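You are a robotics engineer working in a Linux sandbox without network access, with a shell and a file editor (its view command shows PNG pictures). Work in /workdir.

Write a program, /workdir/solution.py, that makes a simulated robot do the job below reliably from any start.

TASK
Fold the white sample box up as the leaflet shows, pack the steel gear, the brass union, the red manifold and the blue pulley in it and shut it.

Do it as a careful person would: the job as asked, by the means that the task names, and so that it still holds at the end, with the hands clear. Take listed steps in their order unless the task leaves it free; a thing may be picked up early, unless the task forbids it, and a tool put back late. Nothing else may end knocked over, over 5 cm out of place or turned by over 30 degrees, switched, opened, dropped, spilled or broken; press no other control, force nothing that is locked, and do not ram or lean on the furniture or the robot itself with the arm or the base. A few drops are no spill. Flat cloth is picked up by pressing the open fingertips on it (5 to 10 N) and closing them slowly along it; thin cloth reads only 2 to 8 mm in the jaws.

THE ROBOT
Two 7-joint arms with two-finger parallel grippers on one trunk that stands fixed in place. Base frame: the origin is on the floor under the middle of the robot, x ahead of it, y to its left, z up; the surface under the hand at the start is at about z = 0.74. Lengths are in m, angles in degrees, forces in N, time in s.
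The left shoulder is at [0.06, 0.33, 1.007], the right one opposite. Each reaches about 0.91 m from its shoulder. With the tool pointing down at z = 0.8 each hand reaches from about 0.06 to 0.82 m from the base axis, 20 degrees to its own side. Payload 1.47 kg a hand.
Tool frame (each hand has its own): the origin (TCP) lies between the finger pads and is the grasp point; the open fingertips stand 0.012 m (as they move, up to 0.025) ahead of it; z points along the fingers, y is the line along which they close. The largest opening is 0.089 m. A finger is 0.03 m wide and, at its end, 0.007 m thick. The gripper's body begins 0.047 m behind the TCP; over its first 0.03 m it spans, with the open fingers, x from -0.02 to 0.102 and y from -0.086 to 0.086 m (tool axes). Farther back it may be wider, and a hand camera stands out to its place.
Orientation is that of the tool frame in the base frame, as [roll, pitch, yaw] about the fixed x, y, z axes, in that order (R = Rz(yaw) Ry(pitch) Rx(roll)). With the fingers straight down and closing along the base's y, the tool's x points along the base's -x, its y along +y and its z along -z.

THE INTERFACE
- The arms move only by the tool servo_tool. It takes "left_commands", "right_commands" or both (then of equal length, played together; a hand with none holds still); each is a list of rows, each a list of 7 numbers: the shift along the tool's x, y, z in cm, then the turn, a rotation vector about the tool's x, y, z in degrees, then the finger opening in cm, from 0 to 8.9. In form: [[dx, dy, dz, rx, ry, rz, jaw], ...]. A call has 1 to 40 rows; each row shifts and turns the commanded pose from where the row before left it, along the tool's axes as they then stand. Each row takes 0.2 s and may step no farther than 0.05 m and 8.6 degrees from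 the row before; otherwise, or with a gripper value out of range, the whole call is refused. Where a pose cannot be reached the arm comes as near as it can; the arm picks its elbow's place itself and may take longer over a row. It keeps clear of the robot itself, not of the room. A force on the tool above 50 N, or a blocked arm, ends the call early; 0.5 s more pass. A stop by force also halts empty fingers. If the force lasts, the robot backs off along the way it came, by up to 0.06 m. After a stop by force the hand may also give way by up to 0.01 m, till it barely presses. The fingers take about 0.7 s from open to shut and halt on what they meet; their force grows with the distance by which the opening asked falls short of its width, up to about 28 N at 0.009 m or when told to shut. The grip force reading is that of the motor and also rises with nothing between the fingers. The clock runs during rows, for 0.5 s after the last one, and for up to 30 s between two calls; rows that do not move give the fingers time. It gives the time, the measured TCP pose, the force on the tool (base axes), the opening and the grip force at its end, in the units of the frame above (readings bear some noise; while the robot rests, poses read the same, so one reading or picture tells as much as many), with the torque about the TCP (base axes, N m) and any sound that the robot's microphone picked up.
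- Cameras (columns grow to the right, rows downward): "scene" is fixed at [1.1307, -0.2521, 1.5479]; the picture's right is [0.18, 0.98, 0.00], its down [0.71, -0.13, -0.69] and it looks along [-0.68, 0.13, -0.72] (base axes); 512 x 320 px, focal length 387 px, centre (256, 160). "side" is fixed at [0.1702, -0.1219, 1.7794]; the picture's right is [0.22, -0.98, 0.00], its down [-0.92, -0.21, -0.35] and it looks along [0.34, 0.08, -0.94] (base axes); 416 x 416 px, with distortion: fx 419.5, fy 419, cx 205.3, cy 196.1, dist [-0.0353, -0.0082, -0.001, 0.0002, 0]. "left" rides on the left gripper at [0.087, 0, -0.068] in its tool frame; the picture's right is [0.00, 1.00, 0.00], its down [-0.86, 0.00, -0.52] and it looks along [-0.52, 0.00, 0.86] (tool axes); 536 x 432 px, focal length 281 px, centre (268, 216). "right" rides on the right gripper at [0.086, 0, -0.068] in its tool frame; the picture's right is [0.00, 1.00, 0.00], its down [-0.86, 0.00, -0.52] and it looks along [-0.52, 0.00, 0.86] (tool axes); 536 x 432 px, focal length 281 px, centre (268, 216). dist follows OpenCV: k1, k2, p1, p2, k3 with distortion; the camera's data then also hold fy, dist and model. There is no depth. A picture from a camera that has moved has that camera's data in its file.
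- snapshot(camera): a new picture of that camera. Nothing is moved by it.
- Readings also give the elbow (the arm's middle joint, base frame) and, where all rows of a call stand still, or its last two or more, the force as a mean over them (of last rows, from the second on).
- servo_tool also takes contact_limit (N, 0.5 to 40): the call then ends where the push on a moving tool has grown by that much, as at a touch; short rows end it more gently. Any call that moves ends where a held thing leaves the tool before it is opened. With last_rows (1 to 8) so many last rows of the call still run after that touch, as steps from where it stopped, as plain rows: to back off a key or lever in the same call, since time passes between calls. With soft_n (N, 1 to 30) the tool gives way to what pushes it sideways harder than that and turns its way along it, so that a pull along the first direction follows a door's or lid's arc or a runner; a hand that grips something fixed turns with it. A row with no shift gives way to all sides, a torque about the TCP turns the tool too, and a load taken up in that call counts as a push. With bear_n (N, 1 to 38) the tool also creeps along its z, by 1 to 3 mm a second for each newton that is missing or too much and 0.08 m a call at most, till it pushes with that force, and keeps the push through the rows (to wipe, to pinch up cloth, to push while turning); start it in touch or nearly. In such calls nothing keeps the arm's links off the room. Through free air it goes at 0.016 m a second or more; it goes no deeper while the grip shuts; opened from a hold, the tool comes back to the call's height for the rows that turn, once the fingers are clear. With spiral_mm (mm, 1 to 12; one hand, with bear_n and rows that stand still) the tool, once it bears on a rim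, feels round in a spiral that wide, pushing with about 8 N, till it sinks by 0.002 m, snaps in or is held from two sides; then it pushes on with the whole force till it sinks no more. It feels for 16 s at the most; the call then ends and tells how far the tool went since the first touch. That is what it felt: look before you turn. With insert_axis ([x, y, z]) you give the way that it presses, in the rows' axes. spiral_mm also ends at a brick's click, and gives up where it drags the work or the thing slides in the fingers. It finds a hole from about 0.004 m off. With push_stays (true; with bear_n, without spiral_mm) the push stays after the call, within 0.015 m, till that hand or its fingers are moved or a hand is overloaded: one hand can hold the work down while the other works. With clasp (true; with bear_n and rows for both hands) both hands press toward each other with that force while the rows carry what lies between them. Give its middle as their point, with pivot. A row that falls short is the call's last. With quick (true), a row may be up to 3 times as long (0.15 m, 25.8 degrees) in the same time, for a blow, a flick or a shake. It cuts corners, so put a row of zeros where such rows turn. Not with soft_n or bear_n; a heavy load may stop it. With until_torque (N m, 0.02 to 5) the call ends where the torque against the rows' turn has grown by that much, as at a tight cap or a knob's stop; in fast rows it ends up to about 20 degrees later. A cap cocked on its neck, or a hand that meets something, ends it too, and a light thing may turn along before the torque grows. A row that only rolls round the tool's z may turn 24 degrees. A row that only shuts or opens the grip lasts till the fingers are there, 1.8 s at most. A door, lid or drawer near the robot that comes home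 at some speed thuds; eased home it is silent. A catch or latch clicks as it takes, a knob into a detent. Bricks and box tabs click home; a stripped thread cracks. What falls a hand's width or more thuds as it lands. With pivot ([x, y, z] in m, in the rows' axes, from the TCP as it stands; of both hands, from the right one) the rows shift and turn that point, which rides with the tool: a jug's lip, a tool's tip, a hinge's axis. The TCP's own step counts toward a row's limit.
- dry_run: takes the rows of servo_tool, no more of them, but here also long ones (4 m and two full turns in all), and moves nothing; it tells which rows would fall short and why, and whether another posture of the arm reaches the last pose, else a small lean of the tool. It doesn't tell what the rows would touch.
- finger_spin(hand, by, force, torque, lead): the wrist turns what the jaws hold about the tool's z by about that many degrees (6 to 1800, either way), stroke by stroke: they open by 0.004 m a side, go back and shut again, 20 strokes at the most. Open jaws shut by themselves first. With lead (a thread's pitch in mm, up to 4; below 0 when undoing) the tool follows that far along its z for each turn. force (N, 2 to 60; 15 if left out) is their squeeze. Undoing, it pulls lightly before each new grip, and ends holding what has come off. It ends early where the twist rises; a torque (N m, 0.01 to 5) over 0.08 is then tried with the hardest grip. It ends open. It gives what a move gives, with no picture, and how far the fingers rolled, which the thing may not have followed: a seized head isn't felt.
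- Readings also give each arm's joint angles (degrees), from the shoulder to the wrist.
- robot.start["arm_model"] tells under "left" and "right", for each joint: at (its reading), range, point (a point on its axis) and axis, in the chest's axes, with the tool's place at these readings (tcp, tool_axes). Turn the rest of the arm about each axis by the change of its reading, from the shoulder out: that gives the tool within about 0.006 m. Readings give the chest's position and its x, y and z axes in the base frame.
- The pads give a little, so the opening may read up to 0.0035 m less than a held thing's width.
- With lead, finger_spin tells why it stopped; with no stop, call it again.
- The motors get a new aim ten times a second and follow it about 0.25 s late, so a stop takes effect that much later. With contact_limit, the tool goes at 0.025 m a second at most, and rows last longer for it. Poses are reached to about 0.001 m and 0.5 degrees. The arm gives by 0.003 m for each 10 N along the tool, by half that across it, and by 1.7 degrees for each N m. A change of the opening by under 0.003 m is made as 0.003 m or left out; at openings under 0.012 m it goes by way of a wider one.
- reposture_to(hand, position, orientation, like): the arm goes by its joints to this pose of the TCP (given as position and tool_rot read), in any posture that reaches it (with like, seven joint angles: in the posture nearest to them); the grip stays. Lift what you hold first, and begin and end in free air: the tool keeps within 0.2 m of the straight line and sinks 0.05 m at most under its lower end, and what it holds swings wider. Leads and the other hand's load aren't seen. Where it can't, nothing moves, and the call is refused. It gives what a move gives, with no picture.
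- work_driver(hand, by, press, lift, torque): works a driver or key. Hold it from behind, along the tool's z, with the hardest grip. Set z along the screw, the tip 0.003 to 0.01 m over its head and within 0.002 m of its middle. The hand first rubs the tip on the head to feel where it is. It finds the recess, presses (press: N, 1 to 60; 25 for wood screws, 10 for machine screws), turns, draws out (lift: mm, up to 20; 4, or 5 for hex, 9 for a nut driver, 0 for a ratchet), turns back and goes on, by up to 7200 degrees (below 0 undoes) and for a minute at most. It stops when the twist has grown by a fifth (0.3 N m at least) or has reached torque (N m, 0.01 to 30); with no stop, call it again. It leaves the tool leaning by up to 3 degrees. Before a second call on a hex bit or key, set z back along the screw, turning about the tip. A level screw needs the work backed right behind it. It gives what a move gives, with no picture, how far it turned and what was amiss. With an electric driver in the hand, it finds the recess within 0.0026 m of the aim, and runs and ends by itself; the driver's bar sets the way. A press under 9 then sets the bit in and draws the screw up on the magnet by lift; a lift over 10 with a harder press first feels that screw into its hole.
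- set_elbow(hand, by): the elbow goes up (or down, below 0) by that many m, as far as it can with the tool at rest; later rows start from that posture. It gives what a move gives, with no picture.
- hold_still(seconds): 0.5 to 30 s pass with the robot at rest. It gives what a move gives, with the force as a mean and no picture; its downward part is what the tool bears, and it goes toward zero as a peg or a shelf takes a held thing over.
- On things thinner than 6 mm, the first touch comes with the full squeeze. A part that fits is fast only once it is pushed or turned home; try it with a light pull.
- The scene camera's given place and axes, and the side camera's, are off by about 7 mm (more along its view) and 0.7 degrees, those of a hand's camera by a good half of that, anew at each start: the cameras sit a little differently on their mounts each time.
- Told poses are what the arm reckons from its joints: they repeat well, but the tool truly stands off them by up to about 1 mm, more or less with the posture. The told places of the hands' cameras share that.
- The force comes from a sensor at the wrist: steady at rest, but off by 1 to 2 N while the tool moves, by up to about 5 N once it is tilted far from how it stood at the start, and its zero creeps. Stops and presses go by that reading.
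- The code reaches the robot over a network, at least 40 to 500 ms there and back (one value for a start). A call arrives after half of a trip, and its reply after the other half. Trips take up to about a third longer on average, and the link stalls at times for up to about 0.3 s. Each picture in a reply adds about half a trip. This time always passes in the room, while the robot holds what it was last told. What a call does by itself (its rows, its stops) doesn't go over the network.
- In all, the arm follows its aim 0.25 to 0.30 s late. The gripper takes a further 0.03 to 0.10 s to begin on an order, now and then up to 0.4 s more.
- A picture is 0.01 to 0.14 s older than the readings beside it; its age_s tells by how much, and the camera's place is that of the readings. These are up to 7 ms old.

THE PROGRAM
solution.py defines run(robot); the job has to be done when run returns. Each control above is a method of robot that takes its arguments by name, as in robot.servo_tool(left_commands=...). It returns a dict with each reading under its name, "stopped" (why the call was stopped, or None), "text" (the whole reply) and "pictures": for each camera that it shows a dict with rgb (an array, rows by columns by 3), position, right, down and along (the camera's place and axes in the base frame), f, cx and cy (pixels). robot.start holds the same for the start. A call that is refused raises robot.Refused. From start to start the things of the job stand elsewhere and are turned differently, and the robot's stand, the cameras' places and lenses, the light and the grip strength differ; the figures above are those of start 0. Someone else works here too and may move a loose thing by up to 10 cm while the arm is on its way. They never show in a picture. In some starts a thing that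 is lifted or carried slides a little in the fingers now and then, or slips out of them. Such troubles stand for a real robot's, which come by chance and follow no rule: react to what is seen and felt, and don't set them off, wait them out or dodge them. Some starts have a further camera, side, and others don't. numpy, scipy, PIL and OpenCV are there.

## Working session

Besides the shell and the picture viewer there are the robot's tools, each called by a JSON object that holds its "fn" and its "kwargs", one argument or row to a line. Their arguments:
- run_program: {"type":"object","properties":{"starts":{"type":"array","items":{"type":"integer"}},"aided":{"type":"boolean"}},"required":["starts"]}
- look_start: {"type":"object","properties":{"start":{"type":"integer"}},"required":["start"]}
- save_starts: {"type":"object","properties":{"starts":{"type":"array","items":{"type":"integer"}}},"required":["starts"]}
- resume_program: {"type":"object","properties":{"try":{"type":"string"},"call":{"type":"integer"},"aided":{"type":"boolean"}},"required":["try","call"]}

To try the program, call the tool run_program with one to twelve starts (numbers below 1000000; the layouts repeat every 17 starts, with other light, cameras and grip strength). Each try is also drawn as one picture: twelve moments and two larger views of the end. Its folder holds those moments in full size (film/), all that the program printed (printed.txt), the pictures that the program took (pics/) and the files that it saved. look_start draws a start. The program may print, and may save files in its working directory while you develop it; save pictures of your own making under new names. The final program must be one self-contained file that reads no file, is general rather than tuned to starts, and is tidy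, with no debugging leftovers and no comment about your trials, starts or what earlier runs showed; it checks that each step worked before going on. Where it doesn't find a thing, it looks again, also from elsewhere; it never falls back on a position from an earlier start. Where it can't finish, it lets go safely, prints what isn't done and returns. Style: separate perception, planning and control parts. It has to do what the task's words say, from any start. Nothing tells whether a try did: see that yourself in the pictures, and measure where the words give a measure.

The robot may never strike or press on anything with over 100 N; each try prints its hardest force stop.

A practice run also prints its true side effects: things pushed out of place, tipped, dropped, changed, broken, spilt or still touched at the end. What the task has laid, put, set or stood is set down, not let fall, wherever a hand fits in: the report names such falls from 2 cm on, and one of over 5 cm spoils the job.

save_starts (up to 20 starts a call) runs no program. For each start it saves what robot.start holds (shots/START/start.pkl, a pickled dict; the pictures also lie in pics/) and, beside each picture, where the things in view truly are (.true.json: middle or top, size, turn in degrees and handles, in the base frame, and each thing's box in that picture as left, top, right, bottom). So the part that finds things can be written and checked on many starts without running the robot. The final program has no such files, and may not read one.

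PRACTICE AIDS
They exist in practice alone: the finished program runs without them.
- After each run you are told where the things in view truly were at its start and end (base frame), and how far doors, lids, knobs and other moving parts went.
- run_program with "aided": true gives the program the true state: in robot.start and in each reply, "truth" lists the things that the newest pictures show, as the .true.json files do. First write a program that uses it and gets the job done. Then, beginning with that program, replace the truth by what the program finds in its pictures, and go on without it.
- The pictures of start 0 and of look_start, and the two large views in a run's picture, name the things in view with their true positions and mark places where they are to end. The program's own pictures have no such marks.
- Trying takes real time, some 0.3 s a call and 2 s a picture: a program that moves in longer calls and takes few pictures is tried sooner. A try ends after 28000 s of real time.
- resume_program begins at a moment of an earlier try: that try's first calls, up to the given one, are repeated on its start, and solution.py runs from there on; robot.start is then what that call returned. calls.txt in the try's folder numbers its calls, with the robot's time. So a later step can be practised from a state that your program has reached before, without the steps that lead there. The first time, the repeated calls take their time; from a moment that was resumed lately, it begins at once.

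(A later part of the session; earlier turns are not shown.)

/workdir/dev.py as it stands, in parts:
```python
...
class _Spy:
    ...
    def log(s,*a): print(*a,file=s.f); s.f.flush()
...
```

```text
truly, parts that move: white sample box back wall turns from 90 (shut) to 0 (open) degrees: -0 at the start, -0 to 90.5 on the way, 89.7 at the end; white sample box right back ear turns from 90 (shut) to 0 (open) degrees: 0 at the start, -68.6 to 157.8 on the way, 89.6 at the end; white sample box right side turns from 90 (shut) to 0 (open) degrees: 0 at the start, 0 to 157.8 on the way, 89.4 at the end; white sample box left back ear turns from 90 (shut) to 0 (open) degrees: 0 at the start, -67.8 to 160.9 on the way, 89.6 at the end; white sample box left side turns from 90 (shut) to 0 (open) degrees: 0 at the start, 0 to 157.5 on the way, 89.6 at the end; white sample box lid turns from 90 (shut) to 0 (open) degrees: 0 at the start, -1.5 to 92.4 on the way, 92.4 at the end; white sample box front wall turns from 90 (shut) to 0 (open) degrees: -0 at the start, -0 to 90.6 on the way, 89.5 at the end; white sample box right lid wing turns from 90 (shut) to 0 (open) degrees: 0 at the start, 0 to 161.6 on the way, 96.7 at the end
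folding the far side: the pad slid off the edge of the far side
The box is folded, packed and shut.
t 891 calls 468 real 1001 BW~90 fBE~90 fS~89 NBE~90 NS=90 L=92 FW=90 fW=97 NW=96 WT=81 F=88 fFE=90 IW=98 NFE=90

start 20: the program ran to its end; ended at 926 s after 478 calls; force stops 0; side effects: none; picture: runs/046_start20/film.png
truly, at the start (base frame, m): white sample box middle [0.591, 0.085, 0.741], turned 28.0 degrees; steel gear middle [0.799, -0.221, 0.748], turned -155.0 degrees; white sample box inside top [0.59, 0.086, 0.743], turned 28.0 degrees; brass union middle [0.7, -0.169, 0.751], turned -33.0 degrees; red manifold middle [0.622, -0.206, 0.749], turned 117.0 degrees; blue pulley middle [0.463, -0.246, 0.749], turned -156.0 degrees; white sample box left side middle [0.487, 0.03, 0.741], turned to 0.0 degrees (shut 90.0, open 0.0); white sample box left front ear middle [0.545, -0.078, 0.741], turned to -0.0 degrees (shut 90.0, open 0.0); white sample box left back ear middle [0.431, 0.138, 0.741], turned to 0.0 degrees (shut 90.0, open 0.0); white sample box back wall middle [0.534, 0.193, 0.741], turned to 0.0 degrees (shut 90.0, open 0.0); white sample box left lid wing middle [0.383, 0.249, 0.741], turned to 0.0 degrees (shut 90.0, open 0.0); white sample box inner wall middle [0.675, -0.074, 0.741], turned to 0.0 degrees (shut 90.0, open 0.0); white sample box front wall middle [0.648, -0.023, 0.741], turned to -0.0 degrees (shut 90.0, open 0.0); white sample box wall top middle [0.662, -0.049, 0.741], turned to 0.0 degrees (shut 90.0, open 0.0); white sample box lid middle [0.479, 0.296, 0.741], turned to 0.0 degrees (shut 90.0, open 0.0); white sample box right side middle [0.694, 0.139, 0.741], turned to 0.0 degrees (shut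 90.0, open 0.0)
truly, at the end (base frame, m): white sample box middle [0.515, 0.0, 0.741], turned 1.0 degrees; steel gear middle [0.55, 0.035, 0.751], turned -167.0 degrees; brass union middle [0.48, -0.035, 0.754], turned 1.0 degrees; red manifold middle [0.551, -0.034, 0.752], turned -178.0 degrees; blue pulley middle [0.478, 0.033, 0.752], turned -155.0 degrees; white sample box wall top middle [0.518, -0.093, 0.793], turned to 81.1 degrees (shut 90.0, open 0.0); white sample box front wall middle [0.518, -0.097, 0.767], turned to 89.5 degrees (shut 90.0, open 0.0); white sample box inner wall middle [0.517, -0.089, 0.768], turned to 98.0 degrees (shut 90.0, open 0.0); white sample box lid flap middle [0.517, -0.086, 0.765], turned to 88.2 degrees (shut 90.0, open 0.0); white sample box right front ear middle [0.58, -0.092, 0.767], turned to 89.6 degrees (shut 90.0, open 0.0); white sample box left front ear middle [0.455, -0.095, 0.767], turned to 89.6 degrees (shut 90.0, open 0.0); white sample box lid middle [0.515, 0.005, 0.789], turned to 92.1 degrees (shut 90.0, open 0.0); white sample box right lid wing middle [0.6, 0.004, 0.769], turned to 96.4 degrees (shut 90.0, open 0.0); white sample box left lid wing middle [0.43, 0.0, 0.769], turned to 95.9 degrees (shut 90.0, open 0.0); white sample box right side middle [0.607, 0.002, 0.767], turned to 89.4 degrees (shut 90.0, open 0.0); white sample box left side middle [0.424, -0.002, 0.767], turned to 89.4 degrees (shut 90.0, open 0.0)
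truly, parts that move: white sample box left side turns from 90 (shut) to 0 (open) degrees: 0 at the start, 0 to 156.7 on the way, 89.4 at the end; white sample box left front ear turns from 90 (shut) to 0 (open) degrees: -0 at the start, -65.2 to 165.2 on the way, 89.6 at the end; white sample box left back ear turns from 90 (shut) to 0 (open) degrees: 0 at the start, -65.2 to 159.5 on the way, 89.6 at the end; white sample box back wall turns from 90 (shut) to 0 (open) degrees: 0 at the start, 0 to 90.5 on the way, 90 at the end; white sample box left lid wing turns from 90 (shut) to 0 (open) degrees: 0 at the start, 0 to 160.5 on the way, 95.9 at the end; white sample box inner wall turns from 90 (shut) to 0 (open) degrees: 0 at the start, 0 to 108.5 on the way, 98 at the end; white sample box front wall turns from 90 (shut) to 0 (open) degrees: -0 at the start, -0 to 90.6 on the way, 89.5 at the end; white sample box wall top turns from 90 (shut) to 0 (open) degrees: 0 at the start, 0 to 98 on the way, 81.1 at the end
brass union: the fingers missed the brass union
The box is folded, packed and shut.
t 925 calls 478 real 1029 NS~89 NFE=90 NBE~90 BW~90 NW=96 IW=98 FW=90 WT=81 L=92 fS=89 fBE~90 fW=96 F=88 fFE=90

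start 23: the program ran to its end; ended at 956 s after 443 calls; force stops 0; side effects: none; picture: runs/046_start23/film.png
truly, at the start (base frame, m): white sample box middle [0.599, 0.055, 0.741], turned -25.0 degrees; steel gear middle [0.618, -0.234, 0.748], turned -103.0 degrees; white sample box inside top [0.6, 0.056, 0.743], turned -25.0 degrees; brass union middle [0.588, -0.387, 0.751], turned -127.0 degrees; red manifold middle [0.528, -0.29, 0.749], turned 93.0 degrees; blue pulley middle [0.669, -0.316, 0.749], turned -5.0 degrees; white sample box left front ear middle [0.442, -0.008, 0.741], turned to -0.0 degrees (shut 90.0, open 0.0); white sample box left side middle [0.493, 0.104, 0.741], turned to 0.0 degrees (shut 90.0, open 0.0); white sample box front wall middle [0.549, -0.056, 0.741], turned to -0.0 degrees (shut 90.0, open 0.0); white sample box wall top middle [0.537, -0.083, 0.741], turned to -0.0 degrees (shut 90.0, open 0.0); white sample box inner wall middle [0.525, -0.108, 0.741], turned to 0.0 degrees (shut 90.0, open 0.0); white sample box left back ear middle [0.544, 0.214, 0.741], turned to 0.0 degrees (shut 90.0, open 0.0); white sample box back wall middle [0.65, 0.166, 0.741], turned to -0.0 degrees (shut 90.0, open 0.0); white sample box right front ear middle [0.655, -0.105, 0.741], turned to -0.0 degrees (shut 90.0, open 0.0); white sample box right side middle [0.706, 0.006, 0.741], turned to 0.0 degrees (shut 90.0, open 0.0); white sample box right back ear middle [0.756, 0.117, 0.741], turned to 0.0 degrees (shut 90.0, open 0.0)
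truly, at the end (base frame, m): white sample box middle [0.505, 0.002, 0.741], turned 0.0 degrees; steel gear middle [0.541, 0.036, 0.751], turned -103.0 degrees; white sample box inside top [0.505, 0.004, 0.743], turned 0.0 degrees; brass union middle [0.47, -0.033, 0.754], turned -180.0 degrees; red manifold middle [0.542, -0.033, 0.752], turned 0.0 degrees; blue pulley middle [0.472, 0.037, 0.752], turned -3.0 degrees; white sample box wall top middle [0.505, -0.091, 0.793], turned to 81.3 degrees (shut 90.0, open 0.0); white sample box front wall middle [0.505, -0.095, 0.767], turned to 89.5 degrees (shut 90.0, open 0.0); white sample box inner wall middle [0.505, -0.087, 0.768], turned to 97.8 degrees (shut 90.0, open 0.0); white sample box lid flap middle [0.505, -0.084, 0.765], turned to 87.7 degrees (shut 90.0, open 0.0); white sample box right front ear middle [0.568, -0.091, 0.767], turned to 89.6 degrees (shut 90.0, open 0.0); white sample box left front ear middle [0.443, -0.091, 0.767], turned to 89.6 degrees (shut 90.0, open 0.0); white sample box lid middle [0.505, 0.008, 0.789], turned to 92.5 degrees (shut 90.0, open 0.0); white sample box right lid wing middle [0.59, 0.005, 0.769], turned to 96.7 degrees (shut 90.0, open 0.0); white sample box left lid wing middle [0.42, 0.005, 0.769], turned to 95.9 degrees (shut 90.0, open 0.0); white sample box left side middle [0.414, 0.002, 0.767], turned to 90.2 degrees (shut 90.0, open 0.0)
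truly, parts that move: white sample box left front ear turns from 90 (shut) to 0 (open) degrees: -0 at the start, -67.9 to 166.8 on the way, 89.6 at the end; white sample box left side turns from 90 (shut) to 0 (open) degrees: 0 at the start, 0 to 157.5 on the way, 90.2 at the end; white sample box front wall turns from 90 (shut) to 0 (open) degrees: -0 at the start, -0 to 90.5 on the way, 89.5 at the end; white sample box wall top turns from 90 (shut) to 0 (open) degrees: -0 at the start, -0 to 98 on the way, 81.3 at the end; white sample box inner wall turns from 90 (shut) to 0 (open) degrees: 0 at the start, 0 to 108.7 on the way, 97.8 at the end; white sample box left back ear turns from 90 (shut) to 0 (open) degrees: 0 at the start, -67.9 to 160.8 on the way, 89.6 at the end; white sample box back wall turns from 90 (shut) to 0 (open) degrees: -0 at the start, -0 to 90.5 on the way, 89.6 at the end; white sample box right front ear turns from 90 (shut) to 0 (open) degrees: -0 at the start, -71.1 to 162.5 on the way, 89.6 at the end
The box is folded, packed and shut.
t 955 calls 443 real 1056 NFE=90 NS=90 FW=90 WT=81 IW=98 NBE~90 BW~90 fFE=90 fS~89 fBE~90 NW=96 L=92 F=88 fW=97

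start 27: the program ran to its end; ended at 954 s after 482 calls; force stops 0; side effects: none; picture: runs/046_start27/film.png
truly, at the start (base frame, m): white sample box middle [0.515, 0.129, 0.741], turned -15.0 degrees; steel gear middle [0.734, -0.241, 0.748], turned -74.0 degrees; white sample box inside top [0.515, 0.131, 0.743], turned -15.0 degrees; brass union middle [0.619, -0.251, 0.751], turned 117.0 degrees; red manifold middle [0.48, -0.192, 0.749], turned -81.0 degrees; blue pulley middle [0.464, -0.348, 0.749], turned -131.0 degrees; white sample box front wall middle [0.483, 0.011, 0.741], turned to -0.0 degrees (shut 90.0, open 0.0); white sample box wall top middle [0.475, -0.017, 0.741], turned to -0.0 degrees (shut 90.0, open 0.0); white sample box left front ear middle [0.37, 0.041, 0.741], turned to -0.0 degrees (shut 90.0, open 0.0); white sample box left side middle [0.401, 0.159, 0.741], turned to 0.0 degrees (shut 90.0, open 0.0); white sample box inner wall middle [0.468, -0.044, 0.741], turned to -0.0 degrees (shut 90.0, open 0.0); white sample box right front ear middle [0.596, -0.02, 0.741], turned to -0.0 degrees (shut 90.0, open 0.0); white sample box right side middle [0.628, 0.099, 0.741], turned to 0.0 degrees (shut 90.0, open 0.0); white sample box back wall middle [0.546, 0.247, 0.741], turned to -0.0 degrees (shut 90.0, open 0.0); white sample box left back ear middle [0.433, 0.277, 0.741], turned to 0.0 degrees (shut 90.0, open 0.0); white sample box right back ear middle [0.659, 0.216, 0.741], turned to 0.0 degrees (shut 90.0, open 0.0)
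truly, at the end (base frame, m): white sample box middle [0.474, 0.036, 0.741], turned 1.0 degrees; steel gear middle [0.509, 0.07, 0.751], turned -89.0 degrees; white sample box inside top [0.474, 0.038, 0.743], turned 1.0 degrees; brass union middle [0.438, 0.002, 0.754], turned -180.0 degrees; red manifold middle [0.51, 0.002, 0.752], turned 0.0 degrees; blue pulley middle [0.44, 0.071, 0.752], turned -131.0 degrees; white sample box wall top middle [0.475, -0.057, 0.793], turned to 81.5 degrees (shut 90.0, open 0.0); white sample box front wall middle [0.475, -0.06, 0.767], turned to 89.5 degrees (shut 90.0, open 0.0); white sample box inner wall middle [0.475, -0.053, 0.768], turned to 97.6 degrees (shut 90.0, open 0.0); white sample box lid flap middle [0.475, -0.05, 0.765], turned to 88.1 degrees (shut 90.0, open 0.0); white sample box left front ear middle [0.412, -0.058, 0.767], turned to 89.6 degrees (shut 90.0, open 0.0); white sample box right front ear middle [0.537, -0.056, 0.767], turned to 89.6 degrees (shut 90.0, open 0.0); white sample box lid middle [0.474, 0.041, 0.789], turned to 92.1 degrees (shut 90.0, open 0.0); white sample box left lid wing middle [0.389, 0.038, 0.769], turned to 96.4 degrees (shut 90.0, open 0.0); white sample box right lid wing middle [0.559, 0.039, 0.769], turned to 94.2 degrees (shut 90.0, open 0.0); white sample box left side middle [0.382, 0.035, 0.767], turned to 89.4 degrees (shut 90.0, open 0.0)
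truly, parts that move: white sample box front wall turns from 90 (shut) to 0 (open) degrees: -0 at the start, -0 to 90.5 on the way, 89.5 at the end; white sample box wall top turns from 90 (shut) to 0 (open) degrees: -0 at the start, -0 to 98 on the way, 81.5 at the end; white sample box left front ear turns from 90 (shut) to 0 (open) degrees: -0 at the start, -66 to 168.2 on the way, 89.6 at the end; white sample box left side turns from 90 (shut) to 0 (open) degrees: 0 at the start, 0 to 157 on the way, 89.4 at the end; white sample box inner wall turns from 90 (shut) to 0 (open) degrees: -0 at the start, -0 to 109.7 on the way, 97.6 at the end; white sample box right front ear turns from 90 (shut) to 0 (open) degrees: -0 at the start, -69.9 to 162.3 on the way, 89.6 at the end; white sample box right side turns from 90 (shut) to 0 (open) degrees: 0 at the start, 0 to 158.2 on the way, 89.4 at the end; white sample box back wall turns from 90 (shut) to 0 (open) degrees: -0 at the start, -0 to 90.5 on the way, 90 at the end
red manifold: the fingers missed the red manifold
The box is folded, packed and shut.
t 954 calls 482 real 1051 FW=90 WT=82 NFE=90 NS=89 IW=98 fFE=90 fS~89 BW~90 NBE~90 fBE~90 L=92 NW=96 fW=94 F=88

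start 18: the program ran to its end; ended at 949 s after 491 calls; force stops 0; side effects: none; picture: runs/046_start18/film.png
truly, at the start (base frame, m): white sample box middle [0.539, 0.033, 0.741], turned 34.0 degrees; steel gear middle [0.395, -0.298, 0.748], turned 150.0 degrees; white sample box inside top [0.538, 0.034, 0.743], turned 34.0 degrees; brass union middle [0.646, -0.25, 0.751], turned 138.0 degrees; red manifold middle [0.302, -0.17, 0.749], turned -170.0 degrees; blue pulley middle [0.498, -0.231, 0.749], turned -21.0 degrees; white sample box back wall middle [0.47, 0.134, 0.741], turned to -0.0 degrees (shut 90.0, open 0.0); white sample box left back ear middle [0.374, 0.068, 0.741], turned to 0.0 degrees (shut 90.0, open 0.0); white sample box left side middle [0.442, -0.033, 0.741], turned to 0.0 degrees (shut 90.0, open 0.0); white sample box right back ear middle [0.567, 0.199, 0.741], turned to 0.0 degrees (shut 90.0, open 0.0); white sample box lid middle [0.404, 0.231, 0.741], turned to 0.0 degrees (shut 90.0, open 0.0); white sample box right side middle [0.636, 0.098, 0.741], turned to 0.0 degrees (shut 90.0, open 0.0); white sample box left lid wing middle [0.314, 0.173, 0.741], turned to 0.0 degrees (shut 90.0, open 0.0); white sample box front wall middle [0.607, -0.069, 0.741], turned to -0.0 degrees (shut 90.0, open 0.0); white sample box left front ear middle [0.511, -0.135, 0.741], turned to -0.0 degrees (shut 90.0, open 0.0); white sample box wall top middle [0.624, -0.093, 0.741], turned to -0.0 degrees (shut 90.0, open 0.0)
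truly, at the end (base frame, m): white sample box middle [0.47, 0.062, 0.741], turned 1.0 degrees; steel gear middle [0.507, 0.095, 0.751], turned 150.0 degrees; white sample box inside top [0.47, 0.064, 0.743], turned 1.0 degrees; brass union middle [0.434, 0.027, 0.754], turned -179.0 degrees; red manifold middle [0.506, 0.027, 0.752], turned -179.0 degrees; blue pulley middle [0.434, 0.095, 0.752], turned -35.0 degrees; white sample box wall top middle [0.472, -0.031, 0.793], turned to 81.0 degrees (shut 90.0, open 0.0); white sample box front wall middle [0.472, -0.035, 0.767], turned to 89.5 degrees (shut 90.0, open 0.0); white sample box inner wall middle [0.472, -0.028, 0.768], turned to 98.1 degrees (shut 90.0, open 0.0); white sample box lid flap middle [0.472, -0.024, 0.765], turned to 88.2 degrees (shut 90.0, open 0.0); white sample box right front ear middle [0.534, -0.03, 0.767], turned to 89.6 degrees (shut 90.0, open 0.0); white sample box left front ear middle [0.409, -0.032, 0.767], turned to 89.6 degrees (shut 90.0, open 0.0); white sample box lid middle [0.47, 0.067, 0.789], turned to 92.1 degrees (shut 90.0, open 0.0); white sample box left lid wing middle [0.386, 0.063, 0.769], turned to 96.2 degrees (shut 90.0, open 0.0); white sample box right lid wing middle [0.556, 0.066, 0.769], turned to 94.9 degrees (shut 90.0, open 0.0); white sample box right side middle [0.562, 0.063, 0.767], turned to 89.4 degrees (shut 90.0, open 0.0)
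truly, parts that move: white sample box back wall turns from 90 (shut) to 0 (open) degrees: -0 at the start, -0 to 90.5 on the way, 90 at the end; white sample box left back ear turns from 90 (shut) to 0 (open) degrees: 0 at the start, -69.1 to 160.9 on the way, 89.6 at the end; white sample box left side turns from 90 (shut) to 0 (open) degrees: 0 at the start, 0 to 157.9 on the way, 89.4 at the end; white sample box right back ear turns from 90 (shut) to 0 (open) degrees: 0 at the start, -72 to 157.8 on the way, 89.6 at the end; white sample box lid turns from 90 (shut) to 0 (open) degrees: 0 at the start, -1.5 to 92.1 on the way, 92.1 at the end; white sample box right side turns from 90 (shut) to 0 (open) degrees: 0 at the start, 0 to 158.8 on the way, 89.4 at the end; white sample box left lid wing turns from 90 (shut) to 0 (open) degrees: 0 at the start, 0 to 161.1 on the way, 96.2 at the end; white sample box front wall turns from 90 (shut) to 0 (open) degrees: -0 at the start, -0 to 90.5 on the way, 89.5 at the end
steel gear: the part slipped out of the fingers
brass union: the fingers missed the brass union
red manifold: the part slipped out of the fingers
The box is folded, packed and shut.
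t 948 calls 491 real 1038 BW~90 NBE~90 NS~89 fBE~90 L=92 fS=89 NW=96 FW=90 NFE=90 WT=81 fW=95 F=88 IW=98 fFE=90

start 21: the program ran to its end; ended at 885 s after 418 calls; force stops 0; side effects: none; picture: runs/046_start21/film.png
truly, at the start (base frame, m): white sample box middle [0.446, -0.032, 0.741], turned 21.0 degrees; steel gear middle [0.405, -0.238, 0.748], turned -130.0 degrees; white sample box inside top [0.445, -0.03, 0.743], turned 21.0 degrees; brass union middle [0.708, -0.285, 0.751], turned -56.0 degrees; red manifold middle [0.592, -0.387, 0.749], turned -7.0 degrees; blue pulley middle [0.387, -0.321, 0.749], turned 1.0 degrees; white sample box back wall middle [0.402, 0.082, 0.741], turned to -0.0 degrees (shut 90.0, open 0.0); white sample box left back ear middle [0.293, 0.04, 0.741], turned to 0.0 degrees (shut 90.0, open 0.0); white sample box left side middle [0.336, -0.074, 0.741], turned to 0.0 degrees (shut 90.0, open 0.0); white sample box right back ear middle [0.511, 0.124, 0.741], turned to 0.0 degrees (shut 90.0, open 0.0); white sample box right side middle [0.555, 0.01, 0.741], turned to 0.0 degrees (shut 90.0, open 0.0); white sample box lid middle [0.36, 0.191, 0.741], turned to 0.0 degrees (shut 90.0, open 0.0); white sample box left lid wing middle [0.259, 0.156, 0.741], turned to 0.0 degrees (shut 90.0, open 0.0); white sample box front wall middle [0.489, -0.146, 0.741], turned to -0.0 degrees (shut 90.0, open 0.0); white sample box left front ear middle [0.38, -0.188, 0.741], turned to -0.0 degrees (shut 90.0, open 0.0); white sample box right lid wing middle [0.459, 0.233, 0.741], turned to 0.0 degrees (shut 90.0, open 0.0)
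truly, at the end (base frame, m): white sample box middle [0.475, 0.048, 0.741], turned 1.0 degrees; steel gear middle [0.51, 0.081, 0.751], turned -143.0 degrees; white sample box inside top [0.475, 0.049, 0.743], turned 1.0 degrees; brass union middle [0.438, 0.011, 0.754], turned 1.0 degrees; red manifold middle [0.511, 0.012, 0.752], turned 1.0 degrees; blue pulley middle [0.44, 0.079, 0.752], turned 2.0 degrees; white sample box wall top middle [0.476, -0.046, 0.793], turned to 81.4 degrees (shut 90.0, open 0.0); white sample box front wall middle [0.476, -0.049, 0.767], turned to 89.5 degrees (shut 90.0, open 0.0); white sample box inner wall middle [0.476, -0.042, 0.768], turned to 97.7 degrees (shut 90.0, open 0.0); white sample box lid flap middle [0.476, -0.038, 0.765], turned to 85.5 degrees (shut 90.0, open 0.0); white sample box right front ear middle [0.539, -0.045, 0.767], turned to 89.6 degrees (shut 90.0, open 0.0); white sample box left front ear middle [0.414, -0.047, 0.767], turned to 89.6 degrees (shut 90.0, open 0.0); white sample box lid middle [0.474, 0.055, 0.789], turned to 94.3 degrees (shut 90.0, open 0.0); white sample box right lid wing middle [0.56, 0.053, 0.769], turned to 95.7 degrees (shut 90.0, open 0.0); white sample box left lid wing middle [0.39, 0.05, 0.769], turned to 96.6 degrees (shut 90.0, open 0.0); white sample box right side middle [0.566, 0.049, 0.767], turned to 89.6 degrees (shut 90.0, open 0.0)
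truly, parts that move: white sample box back wall turns from 90 (shut) to 0 (open) degrees: -0 at the start, -0 to 90.5 on the way, 87.8 at the end; white sample box left back ear turns from 90 (shut) to 0 (open) degrees: 0 at the start, -68.5 to 159.1 on the way, 89.5 at the end; white sample box left side turns from 90 (shut) to 0 (open) degrees: 0 at the start, 0 to 157.7 on the way, 89.6 at the end; white sample box right back ear turns from 90 (shut) to 0 (open) degrees: 0 at the start, -71.8 to 159.8 on the way, 84.1 at the end; white sample box right side turns from 90 (shut) to 0 (open) degrees: 0 at the start, 0 to 158.8 on the way, 89.6 at the end; white sample box lid turns from 90 (shut) to 0 (open) degrees: 0 at the start, -1.5 to 94.4 on the way, 94.3 at the end; white sample box left lid wing turns from 90 (shut) to 0 (open) degrees: 0 at the start, 0 to 162.3 on the way, 96.6 at the end; white sample box front wall turns from 90 (shut) to 0 (open) degrees: -0 at the start, -0 to 90.5 on the way, 89.5 at the end
The box is folded, packed and shut.
t 884 calls 418 real 990 BW~88 NBE~90 NS~90 fBE~84 fS=90 L=94 NW=97 FW=90 NFE=90 fW=96 IW=98 WT=81 fFE=90 F=86

start 24: the program ran to its end; ended at 843 s after 436 calls; force stops 0; side effects: none; picture: runs/046_start24/film.png
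truly, at the start (base frame, m): white sample box middle [0.574, -0.013, 0.741], turned 26.0 degrees; steel gear middle [0.734, -0.262, 0.748], turned -72.0 degrees; white sample box inside top [0.573, -0.011, 0.743], turned 26.0 degrees; brass union middle [0.637, -0.296, 0.751], turned -88.0 degrees; red manifold middle [0.609, -0.378, 0.749], turned 74.0 degrees; blue pulley middle [0.507, -0.343, 0.749], turned -134.0 degrees; white sample box left back ear middle [0.415, 0.044, 0.741], turned to 0.0 degrees (shut 90.0, open 0.0); white sample box left side middle [0.469, -0.065, 0.741], turned to 0.0 degrees (shut 90.0, open 0.0); white sample box left lid wing middle [0.371, 0.157, 0.741], turned to 0.0 degrees (shut 90.0, open 0.0); white sample box back wall middle [0.52, 0.097, 0.741], turned to -0.0 degrees (shut 90.0, open 0.0); white sample box lid middle [0.468, 0.202, 0.741], turned to 0.0 degrees (shut 90.0, open 0.0); white sample box left front ear middle [0.524, -0.175, 0.741], turned to -0.0 degrees (shut 90.0, open 0.0); white sample box right back ear middle [0.625, 0.148, 0.741], turned to 0.0 degrees (shut 90.0, open 0.0); white sample box lid flap middle [0.418, 0.302, 0.741], turned to 0.0 degrees (shut 90.0, open 0.0); white sample box right lid wing middle [0.563, 0.252, 0.741], turned to 0.0 degrees (shut 90.0, open 0.0); white sample box front wall middle [0.628, -0.123, 0.741], turned to -0.0 degrees (shut 90.0, open 0.0)
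truly, at the end (base frame, m): white sample box middle [0.51, -0.004, 0.741], turned 2.0 degrees; steel gear middle [0.546, 0.03, 0.751], turned -80.0 degrees; white sample box inside top [0.51, -0.002, 0.743], turned 2.0 degrees; brass union middle [0.474, -0.04, 0.754], turned -179.0 degrees; red manifold middle [0.547, -0.038, 0.752], turned 1.0 degrees; blue pulley middle [0.473, 0.028, 0.752], turned -133.0 degrees; white sample box wall top middle [0.513, -0.097, 0.793], turned to 81.2 degrees (shut 90.0, open 0.0); white sample box front wall middle [0.513, -0.1, 0.767], turned to 89.5 degrees (shut 90.0, open 0.0); white sample box inner wall middle [0.513, -0.093, 0.768], turned to 97.9 degrees (shut 90.0, open 0.0); white sample box lid flap middle [0.513, -0.09, 0.765], turned to 88.2 degrees (shut 90.0, open 0.0); white sample box left front ear middle [0.45, -0.099, 0.767], turned to 89.6 degrees (shut 90.0, open 0.0); white sample box right front ear middle [0.575, -0.095, 0.767], turned to 89.6 degrees (shut 90.0, open 0.0); white sample box lid middle [0.51, 0.001, 0.789], turned to 92.1 degrees (shut 90.0, open 0.0); white sample box left lid wing middle [0.425, -0.004, 0.769], turned to 96.2 degrees (shut 90.0, open 0.0); white sample box right lid wing middle [0.595, 0.001, 0.769], turned to 96.4 degrees (shut 90.0, open 0.0); white sample box left side middle [0.418, -0.006, 0.767], turned to 89.4 degrees (shut 90.0, open 0.0)
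truly, parts that move: white sample box left back ear turns from 90 (shut) to 0 (open) degrees: 0 at the start, -68.8 to 158.9 on the way, 89.6 at the end; white sample box left side turns from 90 (shut) to 0 (open) degrees: 0 at the start, 0 to 157.8 on the way, 89.4 at the end; white sample box left lid wing turns from 90 (shut) to 0 (open) degrees: 0 at the start, -0.1 to 161 on the way, 96.2 at the end; white sample box back wall turns from 90 (shut) to 0 (open) degrees: -0 at the start, -0 to 90.5 on the way, 90 at the end; white sample box lid turns from 90 (shut) to 0 (open) degrees: 0 at the start, -1.6 to 92.1 on the way, 92.1 at the end; white sample box left front ear turns from 90 (shut) to 0 (open) degrees: -0 at the start, -68.8 to 167.5 on the way, 89.6 at the end; white sample box right back ear turns from 90 (shut) to 0 (open) degrees: 0 at the start, -72.8 to 159.2 on the way, 89.6 at the end; white sample box lid flap turns from 90 (shut) to 0 (open) degrees: 0 at the start, 0 to 110.3 on the way, 88.2 at the end
steel gear: the fingers missed the steel gear
The box is folded, packed and shut.
t 843 calls 436 real 951 NBE~90 NS=89 NW=96 BW~90 L=92 NFE=90 fBE~90 F=88 fW=96 FW=90 WT=81 IW=98 fFE=90 fS~89

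start 28: the program ran to its end; ended at 1025 s after 465 calls; force stops 0; side effects: none; picture: runs/046_start28/film.png
truly, at the start (base frame, m): white sample box middle [0.458, 0.055, 0.741], turned -12.0 degrees; steel gear middle [0.481, -0.219, 0.748], turned -174.0 degrees; white sample box inside top [0.459, 0.056, 0.743], turned -12.0 degrees; brass union middle [0.295, -0.245, 0.751], turned 102.0 degrees; red manifold middle [0.617, -0.21, 0.749], turned -114.0 degrees; blue pulley middle [0.507, -0.312, 0.749], turned 7.0 degrees; white sample box front wall middle [0.434, -0.065, 0.741], turned to -0.0 degrees (shut 90.0, open 0.0); white sample box wall top middle [0.428, -0.093, 0.741], turned to -0.0 degrees (shut 90.0, open 0.0); white sample box right side middle [0.573, 0.031, 0.741], turned to 0.0 degrees (shut 90.0, open 0.0); white sample box right front ear middle [0.548, -0.089, 0.741], turned to -0.0 degrees (shut 90.0, open 0.0); white sample box inner wall middle [0.422, -0.121, 0.741], turned to 0.0 degrees (shut 90.0, open 0.0); white sample box left side middle [0.344, 0.078, 0.741], turned to 0.0 degrees (shut 90.0, open 0.0); white sample box left front ear middle [0.319, -0.042, 0.741], turned to -0.0 degrees (shut 90.0, open 0.0); white sample box back wall middle [0.483, 0.174, 0.741], turned to -0.0 degrees (shut 90.0, open 0.0); white sample box right back ear middle [0.598, 0.15, 0.741], turned to 0.0 degrees (shut 90.0, open 0.0); white sample box left back ear middle [0.369, 0.198, 0.741], turned to 0.0 degrees (shut 90.0, open 0.0)
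truly, at the end (base frame, m): white sample box middle [0.464, 0.062, 0.741], turned -3.0 degrees; steel gear middle [0.502, 0.094, 0.751], turned 167.0 degrees; white sample box inside top [0.464, 0.064, 0.743], turned -3.0 degrees; red manifold middle [0.497, 0.026, 0.752], turned 177.0 degrees; blue pulley middle [0.429, 0.098, 0.752], turned 3.0 degrees; white sample box wall top middle [0.459, -0.031, 0.793], turned to 81.9 degrees (shut 90.0, open 0.0); white sample box front wall middle [0.459, -0.034, 0.767], turned to 89.5 degrees (shut 90.0, open 0.0); white sample box inner wall middle [0.459, -0.027, 0.768], turned to 97.3 degrees (shut 90.0, open 0.0); white sample box lid flap middle [0.459, -0.023, 0.765], turned to 85.5 degrees (shut 90.0, open 0.0); white sample box right front ear middle [0.521, -0.034, 0.767], turned to 89.6 degrees (shut 90.0, open 0.0); white sample box left front ear middle [0.396, -0.027, 0.767], turned to 89.6 degrees (shut 90.0, open 0.0); white sample box lid middle [0.465, 0.069, 0.789], turned to 94.3 degrees (shut 90.0, open 0.0); white sample box right lid wing middle [0.549, 0.062, 0.769], turned to 96.5 degrees (shut 90.0, open 0.0); white sample box left lid wing middle [0.38, 0.072, 0.769], turned to 96.4 degrees (shut 90.0, open 0.0); white sample box right side middle [0.556, 0.057, 0.767], turned to 89.6 degrees (shut 90.0, open 0.0); white sample box left side middle [0.373, 0.068, 0.767], turned to 89.6 degrees (shut 90.0, open 0.0)
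truly, parts that move: white sample box front wall turns from 90 (shut) to 0 (open) degrees: -0 at the start, -0 to 90.5 on the way, 89.5 at the end; white sample box wall top turns from 90 (shut) to 0 (open) degrees: -0 at the start, -0 to 97.9 on the way, 81.9 at the end; white sample box right side turns from 90 (shut) to 0 (open) degrees: 0 at the start, 0 to 158.5 on the way, 89.6 at the end; white sample box right front ear turns from 90 (shut) to 0 (open) degrees: -0 at the start, -71 to 160.8 on the way, 89.6 at the end; white sample box inner wall turns from 90 (shut) to 0 (open) degrees: 0 at the start, 0 to 108.7 on the way, 97.3 at the end; white sample box left side turns from 90 (shut) to 0 (open) degrees: 0 at the start, 0 to 158 on the way, 89.6 at the end; white sample box left front ear turns from 90 (shut) to 0 (open) degrees: -0 at the start, -69.3 to 163.8 on the way, 89.6 at the end; white sample box back wall turns from 90 (shut) to 0 (open) degrees: -0 at the start, -0.1 to 90.5 on the way, 87.8 at the end
folding the far side: the pad slid off the edge of the far side
folding the far wing: the pad slid off the edge of the far wing
The box is folded, packed and shut.
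t 1024 calls 465 real 1152 FW=90 WT=82 fS=90 fFE=90 IW=97 NS~90 NFE=90 BW~88 fBE~90 NBE~90 L=94 fW=96 F=86 NW=96
```

```bash
cd /workdir; for r in runs/046_*; do echo == $r; grep -n -E 'MOVED|^## [a-z]+ [a-z]+:|^## folding|STOP' $r/log.txt | grep -v 'changed' | cut -c1-200; python3 - $r <<'EOF'
import re,sys
t=open(sys.argv[1]+'/log.txt').read().split('\n')
o=[(int(m.group(1)),l.split()[0],l.split()[2]) for l in t for m in [re.search(r'\|r \[.*? o(-?\d+) s',l)] if m]
s=[(int(m),l.split()[0],l.split()[2]) for l in t for m in re.findall(r' s(-?\d+) ',l)]
print(' o',sorted(o)[:3],' s',sorted(s)[:2])
EOF
done
```

```text
== runs/046_start14
51:   MOVED white sample box [0.5, 0.114, 0.741] [0.468, 0.06, 0.741] -1.0 0.0
152:132 258 let_go<sweep_ears  |l [1.5 38.9 8.9] F[0.7 0.2 1.7] w48 o0 s45 | 468 60 0.0 NS=86 NFE=86 NBE=-39 fS=86 fFE=88 fBE=-41 STOP stopped in row 2 (left hand): the held thing left the tool; the c
182:159 309 let_go<sweep_ears  |r [-1.6 -41.9 8.4] F[0.2 0.1 0.0] w48 o103 s56 | 468 61 0.0 NS=88 NFE=86 NBE=84 fS=88 fFE=88 fBE=82 STOP stopped in row 2 (right hand): the held thing left the tool; th
219:193 367 tuck_front<lock_front  |r [-0.3 -80.1 15.2] F[0.6 0.3 2.5] w36 o119 s62 H[-1 5 35] | 469 61 0.0 NS=90 FW=90 NFE=90 WT=97 IW=47 NBE=84 fS=90 fFE=90 fBE=82 STOP stopped in row 3 (right hand)
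222:196 371 tuck_front<lock_front  |r [-1.5 -84.9 7.7] F[-0.3 2.6 0.6] w27 o118 s61 H[0 4 35] | 469 61 0.0 NS=90 FW=90 NFE=90 WT=97 IW=61 NBE=84 fS=90 fFE=90 fBE=82 STOP stopped in row 4 (right hand):
 o [(-33, '4', 'swing_elbow<travel'), (-12, '5', 'swing_elbow<travel'), (0, '6', 'travel<views_from')]  s [(4, '5', 'swing_elbow<travel'), (6, '262', 'overfold<crease')]
== runs/046_start18
40:   MOVED white sample box [0.539, 0.033, 0.741] [0.478, 0.063, 0.741] 34.0 8.0
162:140 257 let_go<sweep_ears  |l [-2.9 39.5 9.0] F[-0.5 0.4 0.1] w50 o0 s45 | 470 61 1.0 NBE=-38 NS=86 fBE=-41 fS=85 NFE=86 fFE=84 STOP stopped in row 3 (left hand): the held thing left the tool; the
191:166 307 let_go<sweep_ears  |r [-2.2 -40.5 8.8] F[-0.3 -0.4 1.8] w49 o228 s58 | 470 62 1.0 NBE=84 NS=87 fBE=82 fS=87 NFE=86 fFE=84 STOP stopped in row 2 (right hand): the held thing left the tool; 
228:200 364 tuck_front<lock_front  |r [1.4 -80.1 18.7] F[0.4 1.6 2.5] w36 o235 s63 H[0 5 34] | 471 62 1.0 NBE=84 NS=90 fBE=82 fS=90 FW=90 NFE=90 WT=97 IW=43 fFE=90 STOP stopped in row 3 (right hand): 
397:348 658 travel<set_down  |r [-80.6 -358.6 36.7] F[0.5 0.7 -0.2] w0 o98 s25 | 470 62 1.0 BW=18 NBE~84 NS~89 fBE~82 L=-1 fS~89 NW=96 FW=90 NFE=90 WT=81 fW=95 F=58 IW=98 fFE=90 STOP stopped in row 1 
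398:## steel gear: the part slipped out of the fingers
419:   MOVED brass union [0.646, -0.25, 0.751] [0.625, -0.205, 0.751] 138.0 138.0
423:## brass union: the fingers missed the brass union
448:390 742 travel<set_down  |r [35.4 -155.6 43.7] F[0.5 0.2 -0.5] w0 o187 s62 | 470 62 1.0 BW~18 NBE~84 NS=89 fBE~82 L~-1 fS=89 NW=96 FW=90 NFE=90 WT=81 fW=95 F=58 IW=98 fFE=90 STOP stopped in row 16
449:## red manifold: the part slipped out of the fingers
 o [(-1, '5', 'travel<views_from'), (1, '4', 'travel<views_from'), (5, '10', 'travel<views_from')]  s [(6, '266', 'overfold<crease'), (9, '256', 'pry<crease')]
== runs/046_start20
36:   MOVED brass union [0.7, -0.169, 0.751] [0.707, -0.207, 0.751] -33.0 -33.0
40:## brass union: the fingers missed the brass union
86:   MOVED white sample box [0.592, 0.085, 0.741] [0.533, 0.006, 0.741] 28.0 7.0
225:194 363 let_go<sweep_ears  |l [-3.0 38.5 8.9] F[-0.7 -0.2 2.6] w49 o0 s57 | 513 1 1.0 NS=85 NFE=87 NBE=-36 fS=86 fBE=-38 fFE=88 STOP stopped in row 2 (left hand): the held thing left the tool; the
253:219 412 let_go<sweep_ears  |r [-1.4 -40.8 16.7] F[-0.1 0.0 0.4] w50 o93 s60 | 513 1 1.0 NS=87 NFE=87 NBE=83 fS=87 fBE=82 fFE=88 STOP stopped in row 3 (right hand): the held thing left the tool; th
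290:253 472 tuck_front<lock_front  |r [2.5 -80.9 18.0] F[2.3 -0.0 0.5] w34 o102 s64 H[0 4 35] | 513 0 1.0 NS=90 NFE=92 NBE=83 IW=46 FW=90 WT=98 fS=90 fBE=82 fFE=92 STOP stopped in row 3 (right hand): 
293:256 476 tuck_front<lock_front  |r [0.1 -84.3 6.7] F[-0.1 2.3 -0.1] w28 o103 s63 H[0 4 34] | 513 0 1.0 NS=90 NFE=90 NBE=83 IW=60 FW=90 WT=97 fS=90 fBE=82 fFE=90 STOP stopped in row 4 (right hand): 
357:314 592 pry<crease  |l [-104.7 249.6 2.1] F[-2.7 0.2 -0.6] w50 o0 s22 H[4 0 27] | 514 0 1.0 NS=90 NFE~90 NBE=83 NW=3 IW=98 FW~90 WT~81 fS=90 fBE=82 fW=96 fFE~90 STOP stopped in row 3 (left hand): 
 o [(-37, '4', 'swing_elbow<travel'), (-18, '5', 'swing_elbow<travel'), (-4, '57', 'touch<set_down')]  s [(4, '6', 'swing_elbow<travel'), (7, '5', 'swing_elbow<travel')]
== runs/046_start21
50:   MOVED white sample box [0.446, -0.032, 0.741] [0.472, 0.045, 0.741] 21.0 1.0
53:43 100 drag<repeat  |l [16.7 242.5 77.3] F[0.7 1.0 0.1] w89 o0 s44 |r [-2.2 -30.2 73.1] F[-0.1 -0.2 0.4] w89 o176 s39 | 472 45 1.0  STOP stopped in row 2 (right hand): the held thing left the tool;
153:133 287 let_go<sweep_ears  |l [-0.7 38.0 9.5] F[-0.1 1.5 0.0] w50 o0 s47 | 474 46 1.0 NBE=-38 NS=87 fBE=-38 fS=86 NFE=86 fFE=86 STOP stopped in row 3 (left hand): the held thing left the tool; the
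182:159 340 let_go<sweep_ears  |r [-1.4 -41.3 7.7] F[0.7 -0.1 0.5] w48 o176 s58 | 474 47 1.0 NBE=84 NS=87 fBE=84 fS=88 NFE=86 fFE=86 STOP stopped in row 3 (right hand): the held thing left the tool; t
 o [(-4, '3', 'travel<views_from'), (0, '4', 'travel<views_from'), (7, '9', 'travel<views_from')]  s [(6, '259', 'overfold<crease'), (9, '99', 'overfold<crease')]
== runs/046_start22
37:   MOVED white sample box [0.559, 0.054, 0.741] [0.482, 0.041, 0.741] -26.0 -3.0
40:31 77 drag<repeat  |l [-43.5 234.0 74.8] F[0.1 -0.2 0.1] w89 o0 s37 |r [-15.0 -39.9 73.7] F[-0.0 0.2 -0.4] w89 o105 s47 | 481 41 -3.0  STOP stopped in row 2 (left hand): the held thing left the too
154:132 283 let_go<sweep_ears  |l [-5.2 41.0 15.8] F[0.2 0.3 -0.4] w49 o0 s46 | 473 40 0.0 NS=87 NFE=89 NBE=-38 fS=87 fFE=86 fBE=-37 STOP stopped in row 3 (left hand): the held thing left the tool; th
184:159 340 let_go<sweep_ears  |r [-1.2 -38.9 9.0] F[0.0 0.5 0.2] w49 o78 s55 | 473 41 0.0 NS=87 NFE=89 NBE=84 fS=88 fFE=86 fBE=83 STOP stopped in row 3 (right hand): the held thing left the tool; the
225:197 415 tuck_front<lock_front  |r [2.4 -81.3 17.3] F[1.8 1.0 0.0] w34 o92 s61 H[-1 4 35] | 473 41 0.0 NS=90 NFE=90 NBE=84 FW=90 WT=98 IW=46 fS=90 fFE=90 fBE=83 STOP stopped in row 3 (right hand): 
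419:   MOVED red manifold [0.594, -0.3, 0.749] [0.55, -0.263, 0.749] 147.0 149.0
423:## red manifold: the fingers missed the red manifold
 o [(-3, '373', 'travel<views_from'), (-1, '165', 'travel<hover'), (-1, '4', 'travel<views_from')]  s [(8, '101', 'overfold<crease'), (8, '267', 'overfold<crease')]
== runs/046_start23
58:   MOVED white sample box [0.6, 0.055, 0.741] [0.513, 0.002, 0.741] -25.0 -3.0
61:51 118 drag<repeat  |l [-44.3 229.3 74.4] F[-0.3 -0.1 0.1] w89 o0 s45 |r [-15.9 -42.5 73.6] F[0.3 0.1 0.0] w89 o97 s54 | 512 1 -3.0  STOP stopped in row 2 (left hand): the held thing left the tool;
133:113 231 pry<crease  |r [-116.9 19.9 2.7] F[-1.5 0.1 -0.9] w50 o126 s19 H[6 0 35] | 504 0 0.0 NS=4 fFE=-40 fS=95 fBE=-40 STOP stopped in row 3 (right hand): the held thing left the tool; the comman
174:151 323 let_go<sweep_ears  |l [-0.9 39.7 8.7] F[0.4 0.5 1.7] w49 o0 s56 | 504 1 0.0 NFE=89 NS=86 NBE=-38 fFE=86 fS=87 fBE=-39 STOP stopped in row 2 (left hand): the held thing left the tool; the c
203:177 380 let_go<sweep_ears  |r [-1.2 -41.4 8.8] F[0.5 -1.1 1.9] w49 o63 s57 | 504 2 0.0 NFE=89 NS=87 NBE=87 fFE=86 fS=87 fBE=83 STOP stopped in row 2 (right hand): the held thing left the tool; the
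306:271 575 pry<crease  |l [-104.5 249.5 1.6] F[-1.8 0.4 -0.7] w50 o0 s21 H[5 0 27] | 505 2 0.0 NFE~90 NS=90 FW~90 WT~81 IW=98 NBE=87 fFE~90 fS=90 fBE=83 NW=3 fW=97 STOP stopped in row 3 (left hand): 
 o [(-9, '29', 'set_down<carry'), (-5, '30', 'swing_elbow<<genexpr>'), (-3, '374', 'swing_elbow<travel')]  s [(12, '120', 'overfold<crease'), (14, '278', 'overfold<crease')]
== runs/046_start24
41:   MOVED white sample box [0.575, -0.013, 0.741] [0.523, 0.003, 0.741] 26.0 6.0
160:137 265 let_go<sweep_ears  |l [-2.9 37.4 17.1] F[-0.5 -1.4 -0.3] w50 o0 s57 | 512 -2 2.0 NBE=-38 NS=86 NFE=88 fBE=-39 fFE=85 fS=86 STOP stopped in row 3 (left hand): the held thing left the tool; 
189:163 312 let_go<sweep_ears  |r [-2.4 -39.7 8.6] F[-0.3 0.3 0.1] w50 o137 s60 | 512 -2 2.0 NBE=82 NS=88 NFE=88 fBE=83 fFE=85 fS=87 STOP stopped in row 3 (right hand): the held thing left the tool; t
227:198 372 tuck_front<lock_front  |r [0.3 -80.2 17.6] F[1.5 -0.2 -0.1] w35 o144 s64 H[0 4 34] | 514 -3 2.0 NBE=82 NS=90 NFE=90 fBE=83 FW=90 WT=97 IW=44 fFE=90 fS=90 STOP stopped in row 3 (right hand)
400:   MOVED steel gear [0.734, -0.262, 0.748] [0.769, -0.302, 0.748] -72.0 -81.0
404:## steel gear: the fingers missed the steel gear
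 o [(-1, '3', 'travel<views_from'), (0, '4', 'travel<views_from'), (6, '9', 'travel<views_from')]  s [(15, '265', 'overfold<crease'), (16, '103', 'overfold<crease')]
== runs/046_start27
38:   MOVED red manifold [0.48, -0.192, 0.749] [0.457, -0.143, 0.749] -81.0 -82.0
42:## red manifold: the fingers missed the red manifold
76:   MOVED white sample box [0.515, 0.129, 0.741] [0.473, 0.043, 0.741] -15.0 0.0
79:62 136 drag<repeat  |l [-24.3 231.0 75.0] F[-0.3 0.2 -0.2] w89 o0 s37 |r [-11.6 -41.9 73.5] F[-0.5 -0.9 0.0] w89 o133 s52 | 472 42 0.0  STOP stopped in row 2 (left hand): the held thing left the to
182:155 307 let_go<sweep_ears  |l [-4.0 39.1 9.1] F[-0.1 0.2 0.4] w50 o0 s49 | 474 42 0.0 NFE=89 NS=85 fFE=85 fS=87 NBE=-36 fBE=-37 STOP stopped in row 3 (left hand): the held thing left the tool; the
211:181 356 let_go<sweep_ears  |r [-1.2 -41.2 10.6] F[-0.9 -0.5 0.9] w49 o88 s55 | 474 42 0.0 NFE=89 NS=87 fFE=85 fS=87 NBE=83 fBE=82 STOP stopped in row 3 (right hand): the held thing left the tool; 
250:217 418 tuck_front<lock_front  |r [0.0 -85.5 5.6] F[-1.0 1.2 1.5] w27 o103 s60 H[0 4 34] | 475 42 0.0 FW=89 WT=97 NFE=90 NS=90 IW=62 fFE=90 fS=90 NBE=83 fBE=82 STOP stopped in row 4 (right hand): 
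314:275 532 pry<crease  |l [-104.9 248.0 2.7] F[-2.5 0.5 -0.9] w50 o0 s14 H[5 -1 28] | 475 41 0.0 FW~90 WT~81 NFE~90 NS=90 IW=98 fFE~90 fS=90 NBE=83 fBE=82 NW=4 fW=94 STOP stopped in row 3 (left hand)
 o [(-29, '4', 'swing_elbow<travel'), (0, '5', 'travel<views_from'), (0, '6', 'travel<views_from')]  s [(6, '4', 'swing_elbow<travel'), (8, '282', 'overfold<crease')]
== runs/046_start28
82:## folding the far side: the pad slid off the edge of the far side
181:157 337 let_go<sweep_ears  |l [-1.5 38.4 9.1] F[-1.1 0.1 1.6] w50 o0 s45 | 462 59 -3.0 fS=86 fFE=85 NS=87 NFE=87 fBE=-36 NBE=-38 STOP stopped in row 2 (left hand): the held thing left the tool; th
211:184 395 let_go<sweep_ears  |r [-1.0 -41.6 9.2] F[0.7 -0.2 2.7] w49 o110 s54 | 462 61 -3.0 fS=87 fFE=85 NS=88 NFE=87 fBE=84 NBE=84 STOP stopped in row 2 (right hand): the held thing left the tool; 
252:222 472 tuck_front<lock_front  |r [2.9 -83.8 6.1] F[-0.1 2.7 1.1] w28 o103 s60 H[0 4 33] | 462 60 -3.0 FW=89 WT=97 fS=90 fFE=90 IW=62 NS=90 NFE=90 fBE=84 NBE=84 STOP stopped in row 4 (right hand):
287:## folding the far wing: the pad slid off the edge of the far wing
 o [(-2, '191', 'travel<hover'), (0, '5', 'travel<views_from'), (2, '4', 'travel<views_from')]  s [(5, '124', 'overfold<crease'), (8, '313', 'overfold<crease')]
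== runs/046_start32
95:## folding the far side: the pad slid off the edge of the far side
201:176 324 let_go<sweep_ears  |l [-1.7 39.8 8.5] F[-0.0 -0.2 0.8] w49 o0 s41 | 413 59 -14.0 fBE=-38 fS=86 NBE=-38 NS=86 fFE=86 NFE=86 STOP stopped in row 2 (left hand): the held thing left the tool; 
237:209 384 let_go<sweep_ears  |r [-3.5 -42.8 15.9] F[-0.1 0.5 -0.7] w49 o52 s32 | 414 61 -14.0 fBE=83 fS=86 NBE=84 NS=86 fFE=86 NFE=86 STOP stopped in row 3 (right hand): the held thing left the tool
 o [(-4, '219', 'travel<hover'), (-1, '4', 'travel<views_from'), (1, '3', 'travel<views_from')]  s [(8, '171', 'sweep_ears<repeat'), (11, '308', 'pry<crease')]
```

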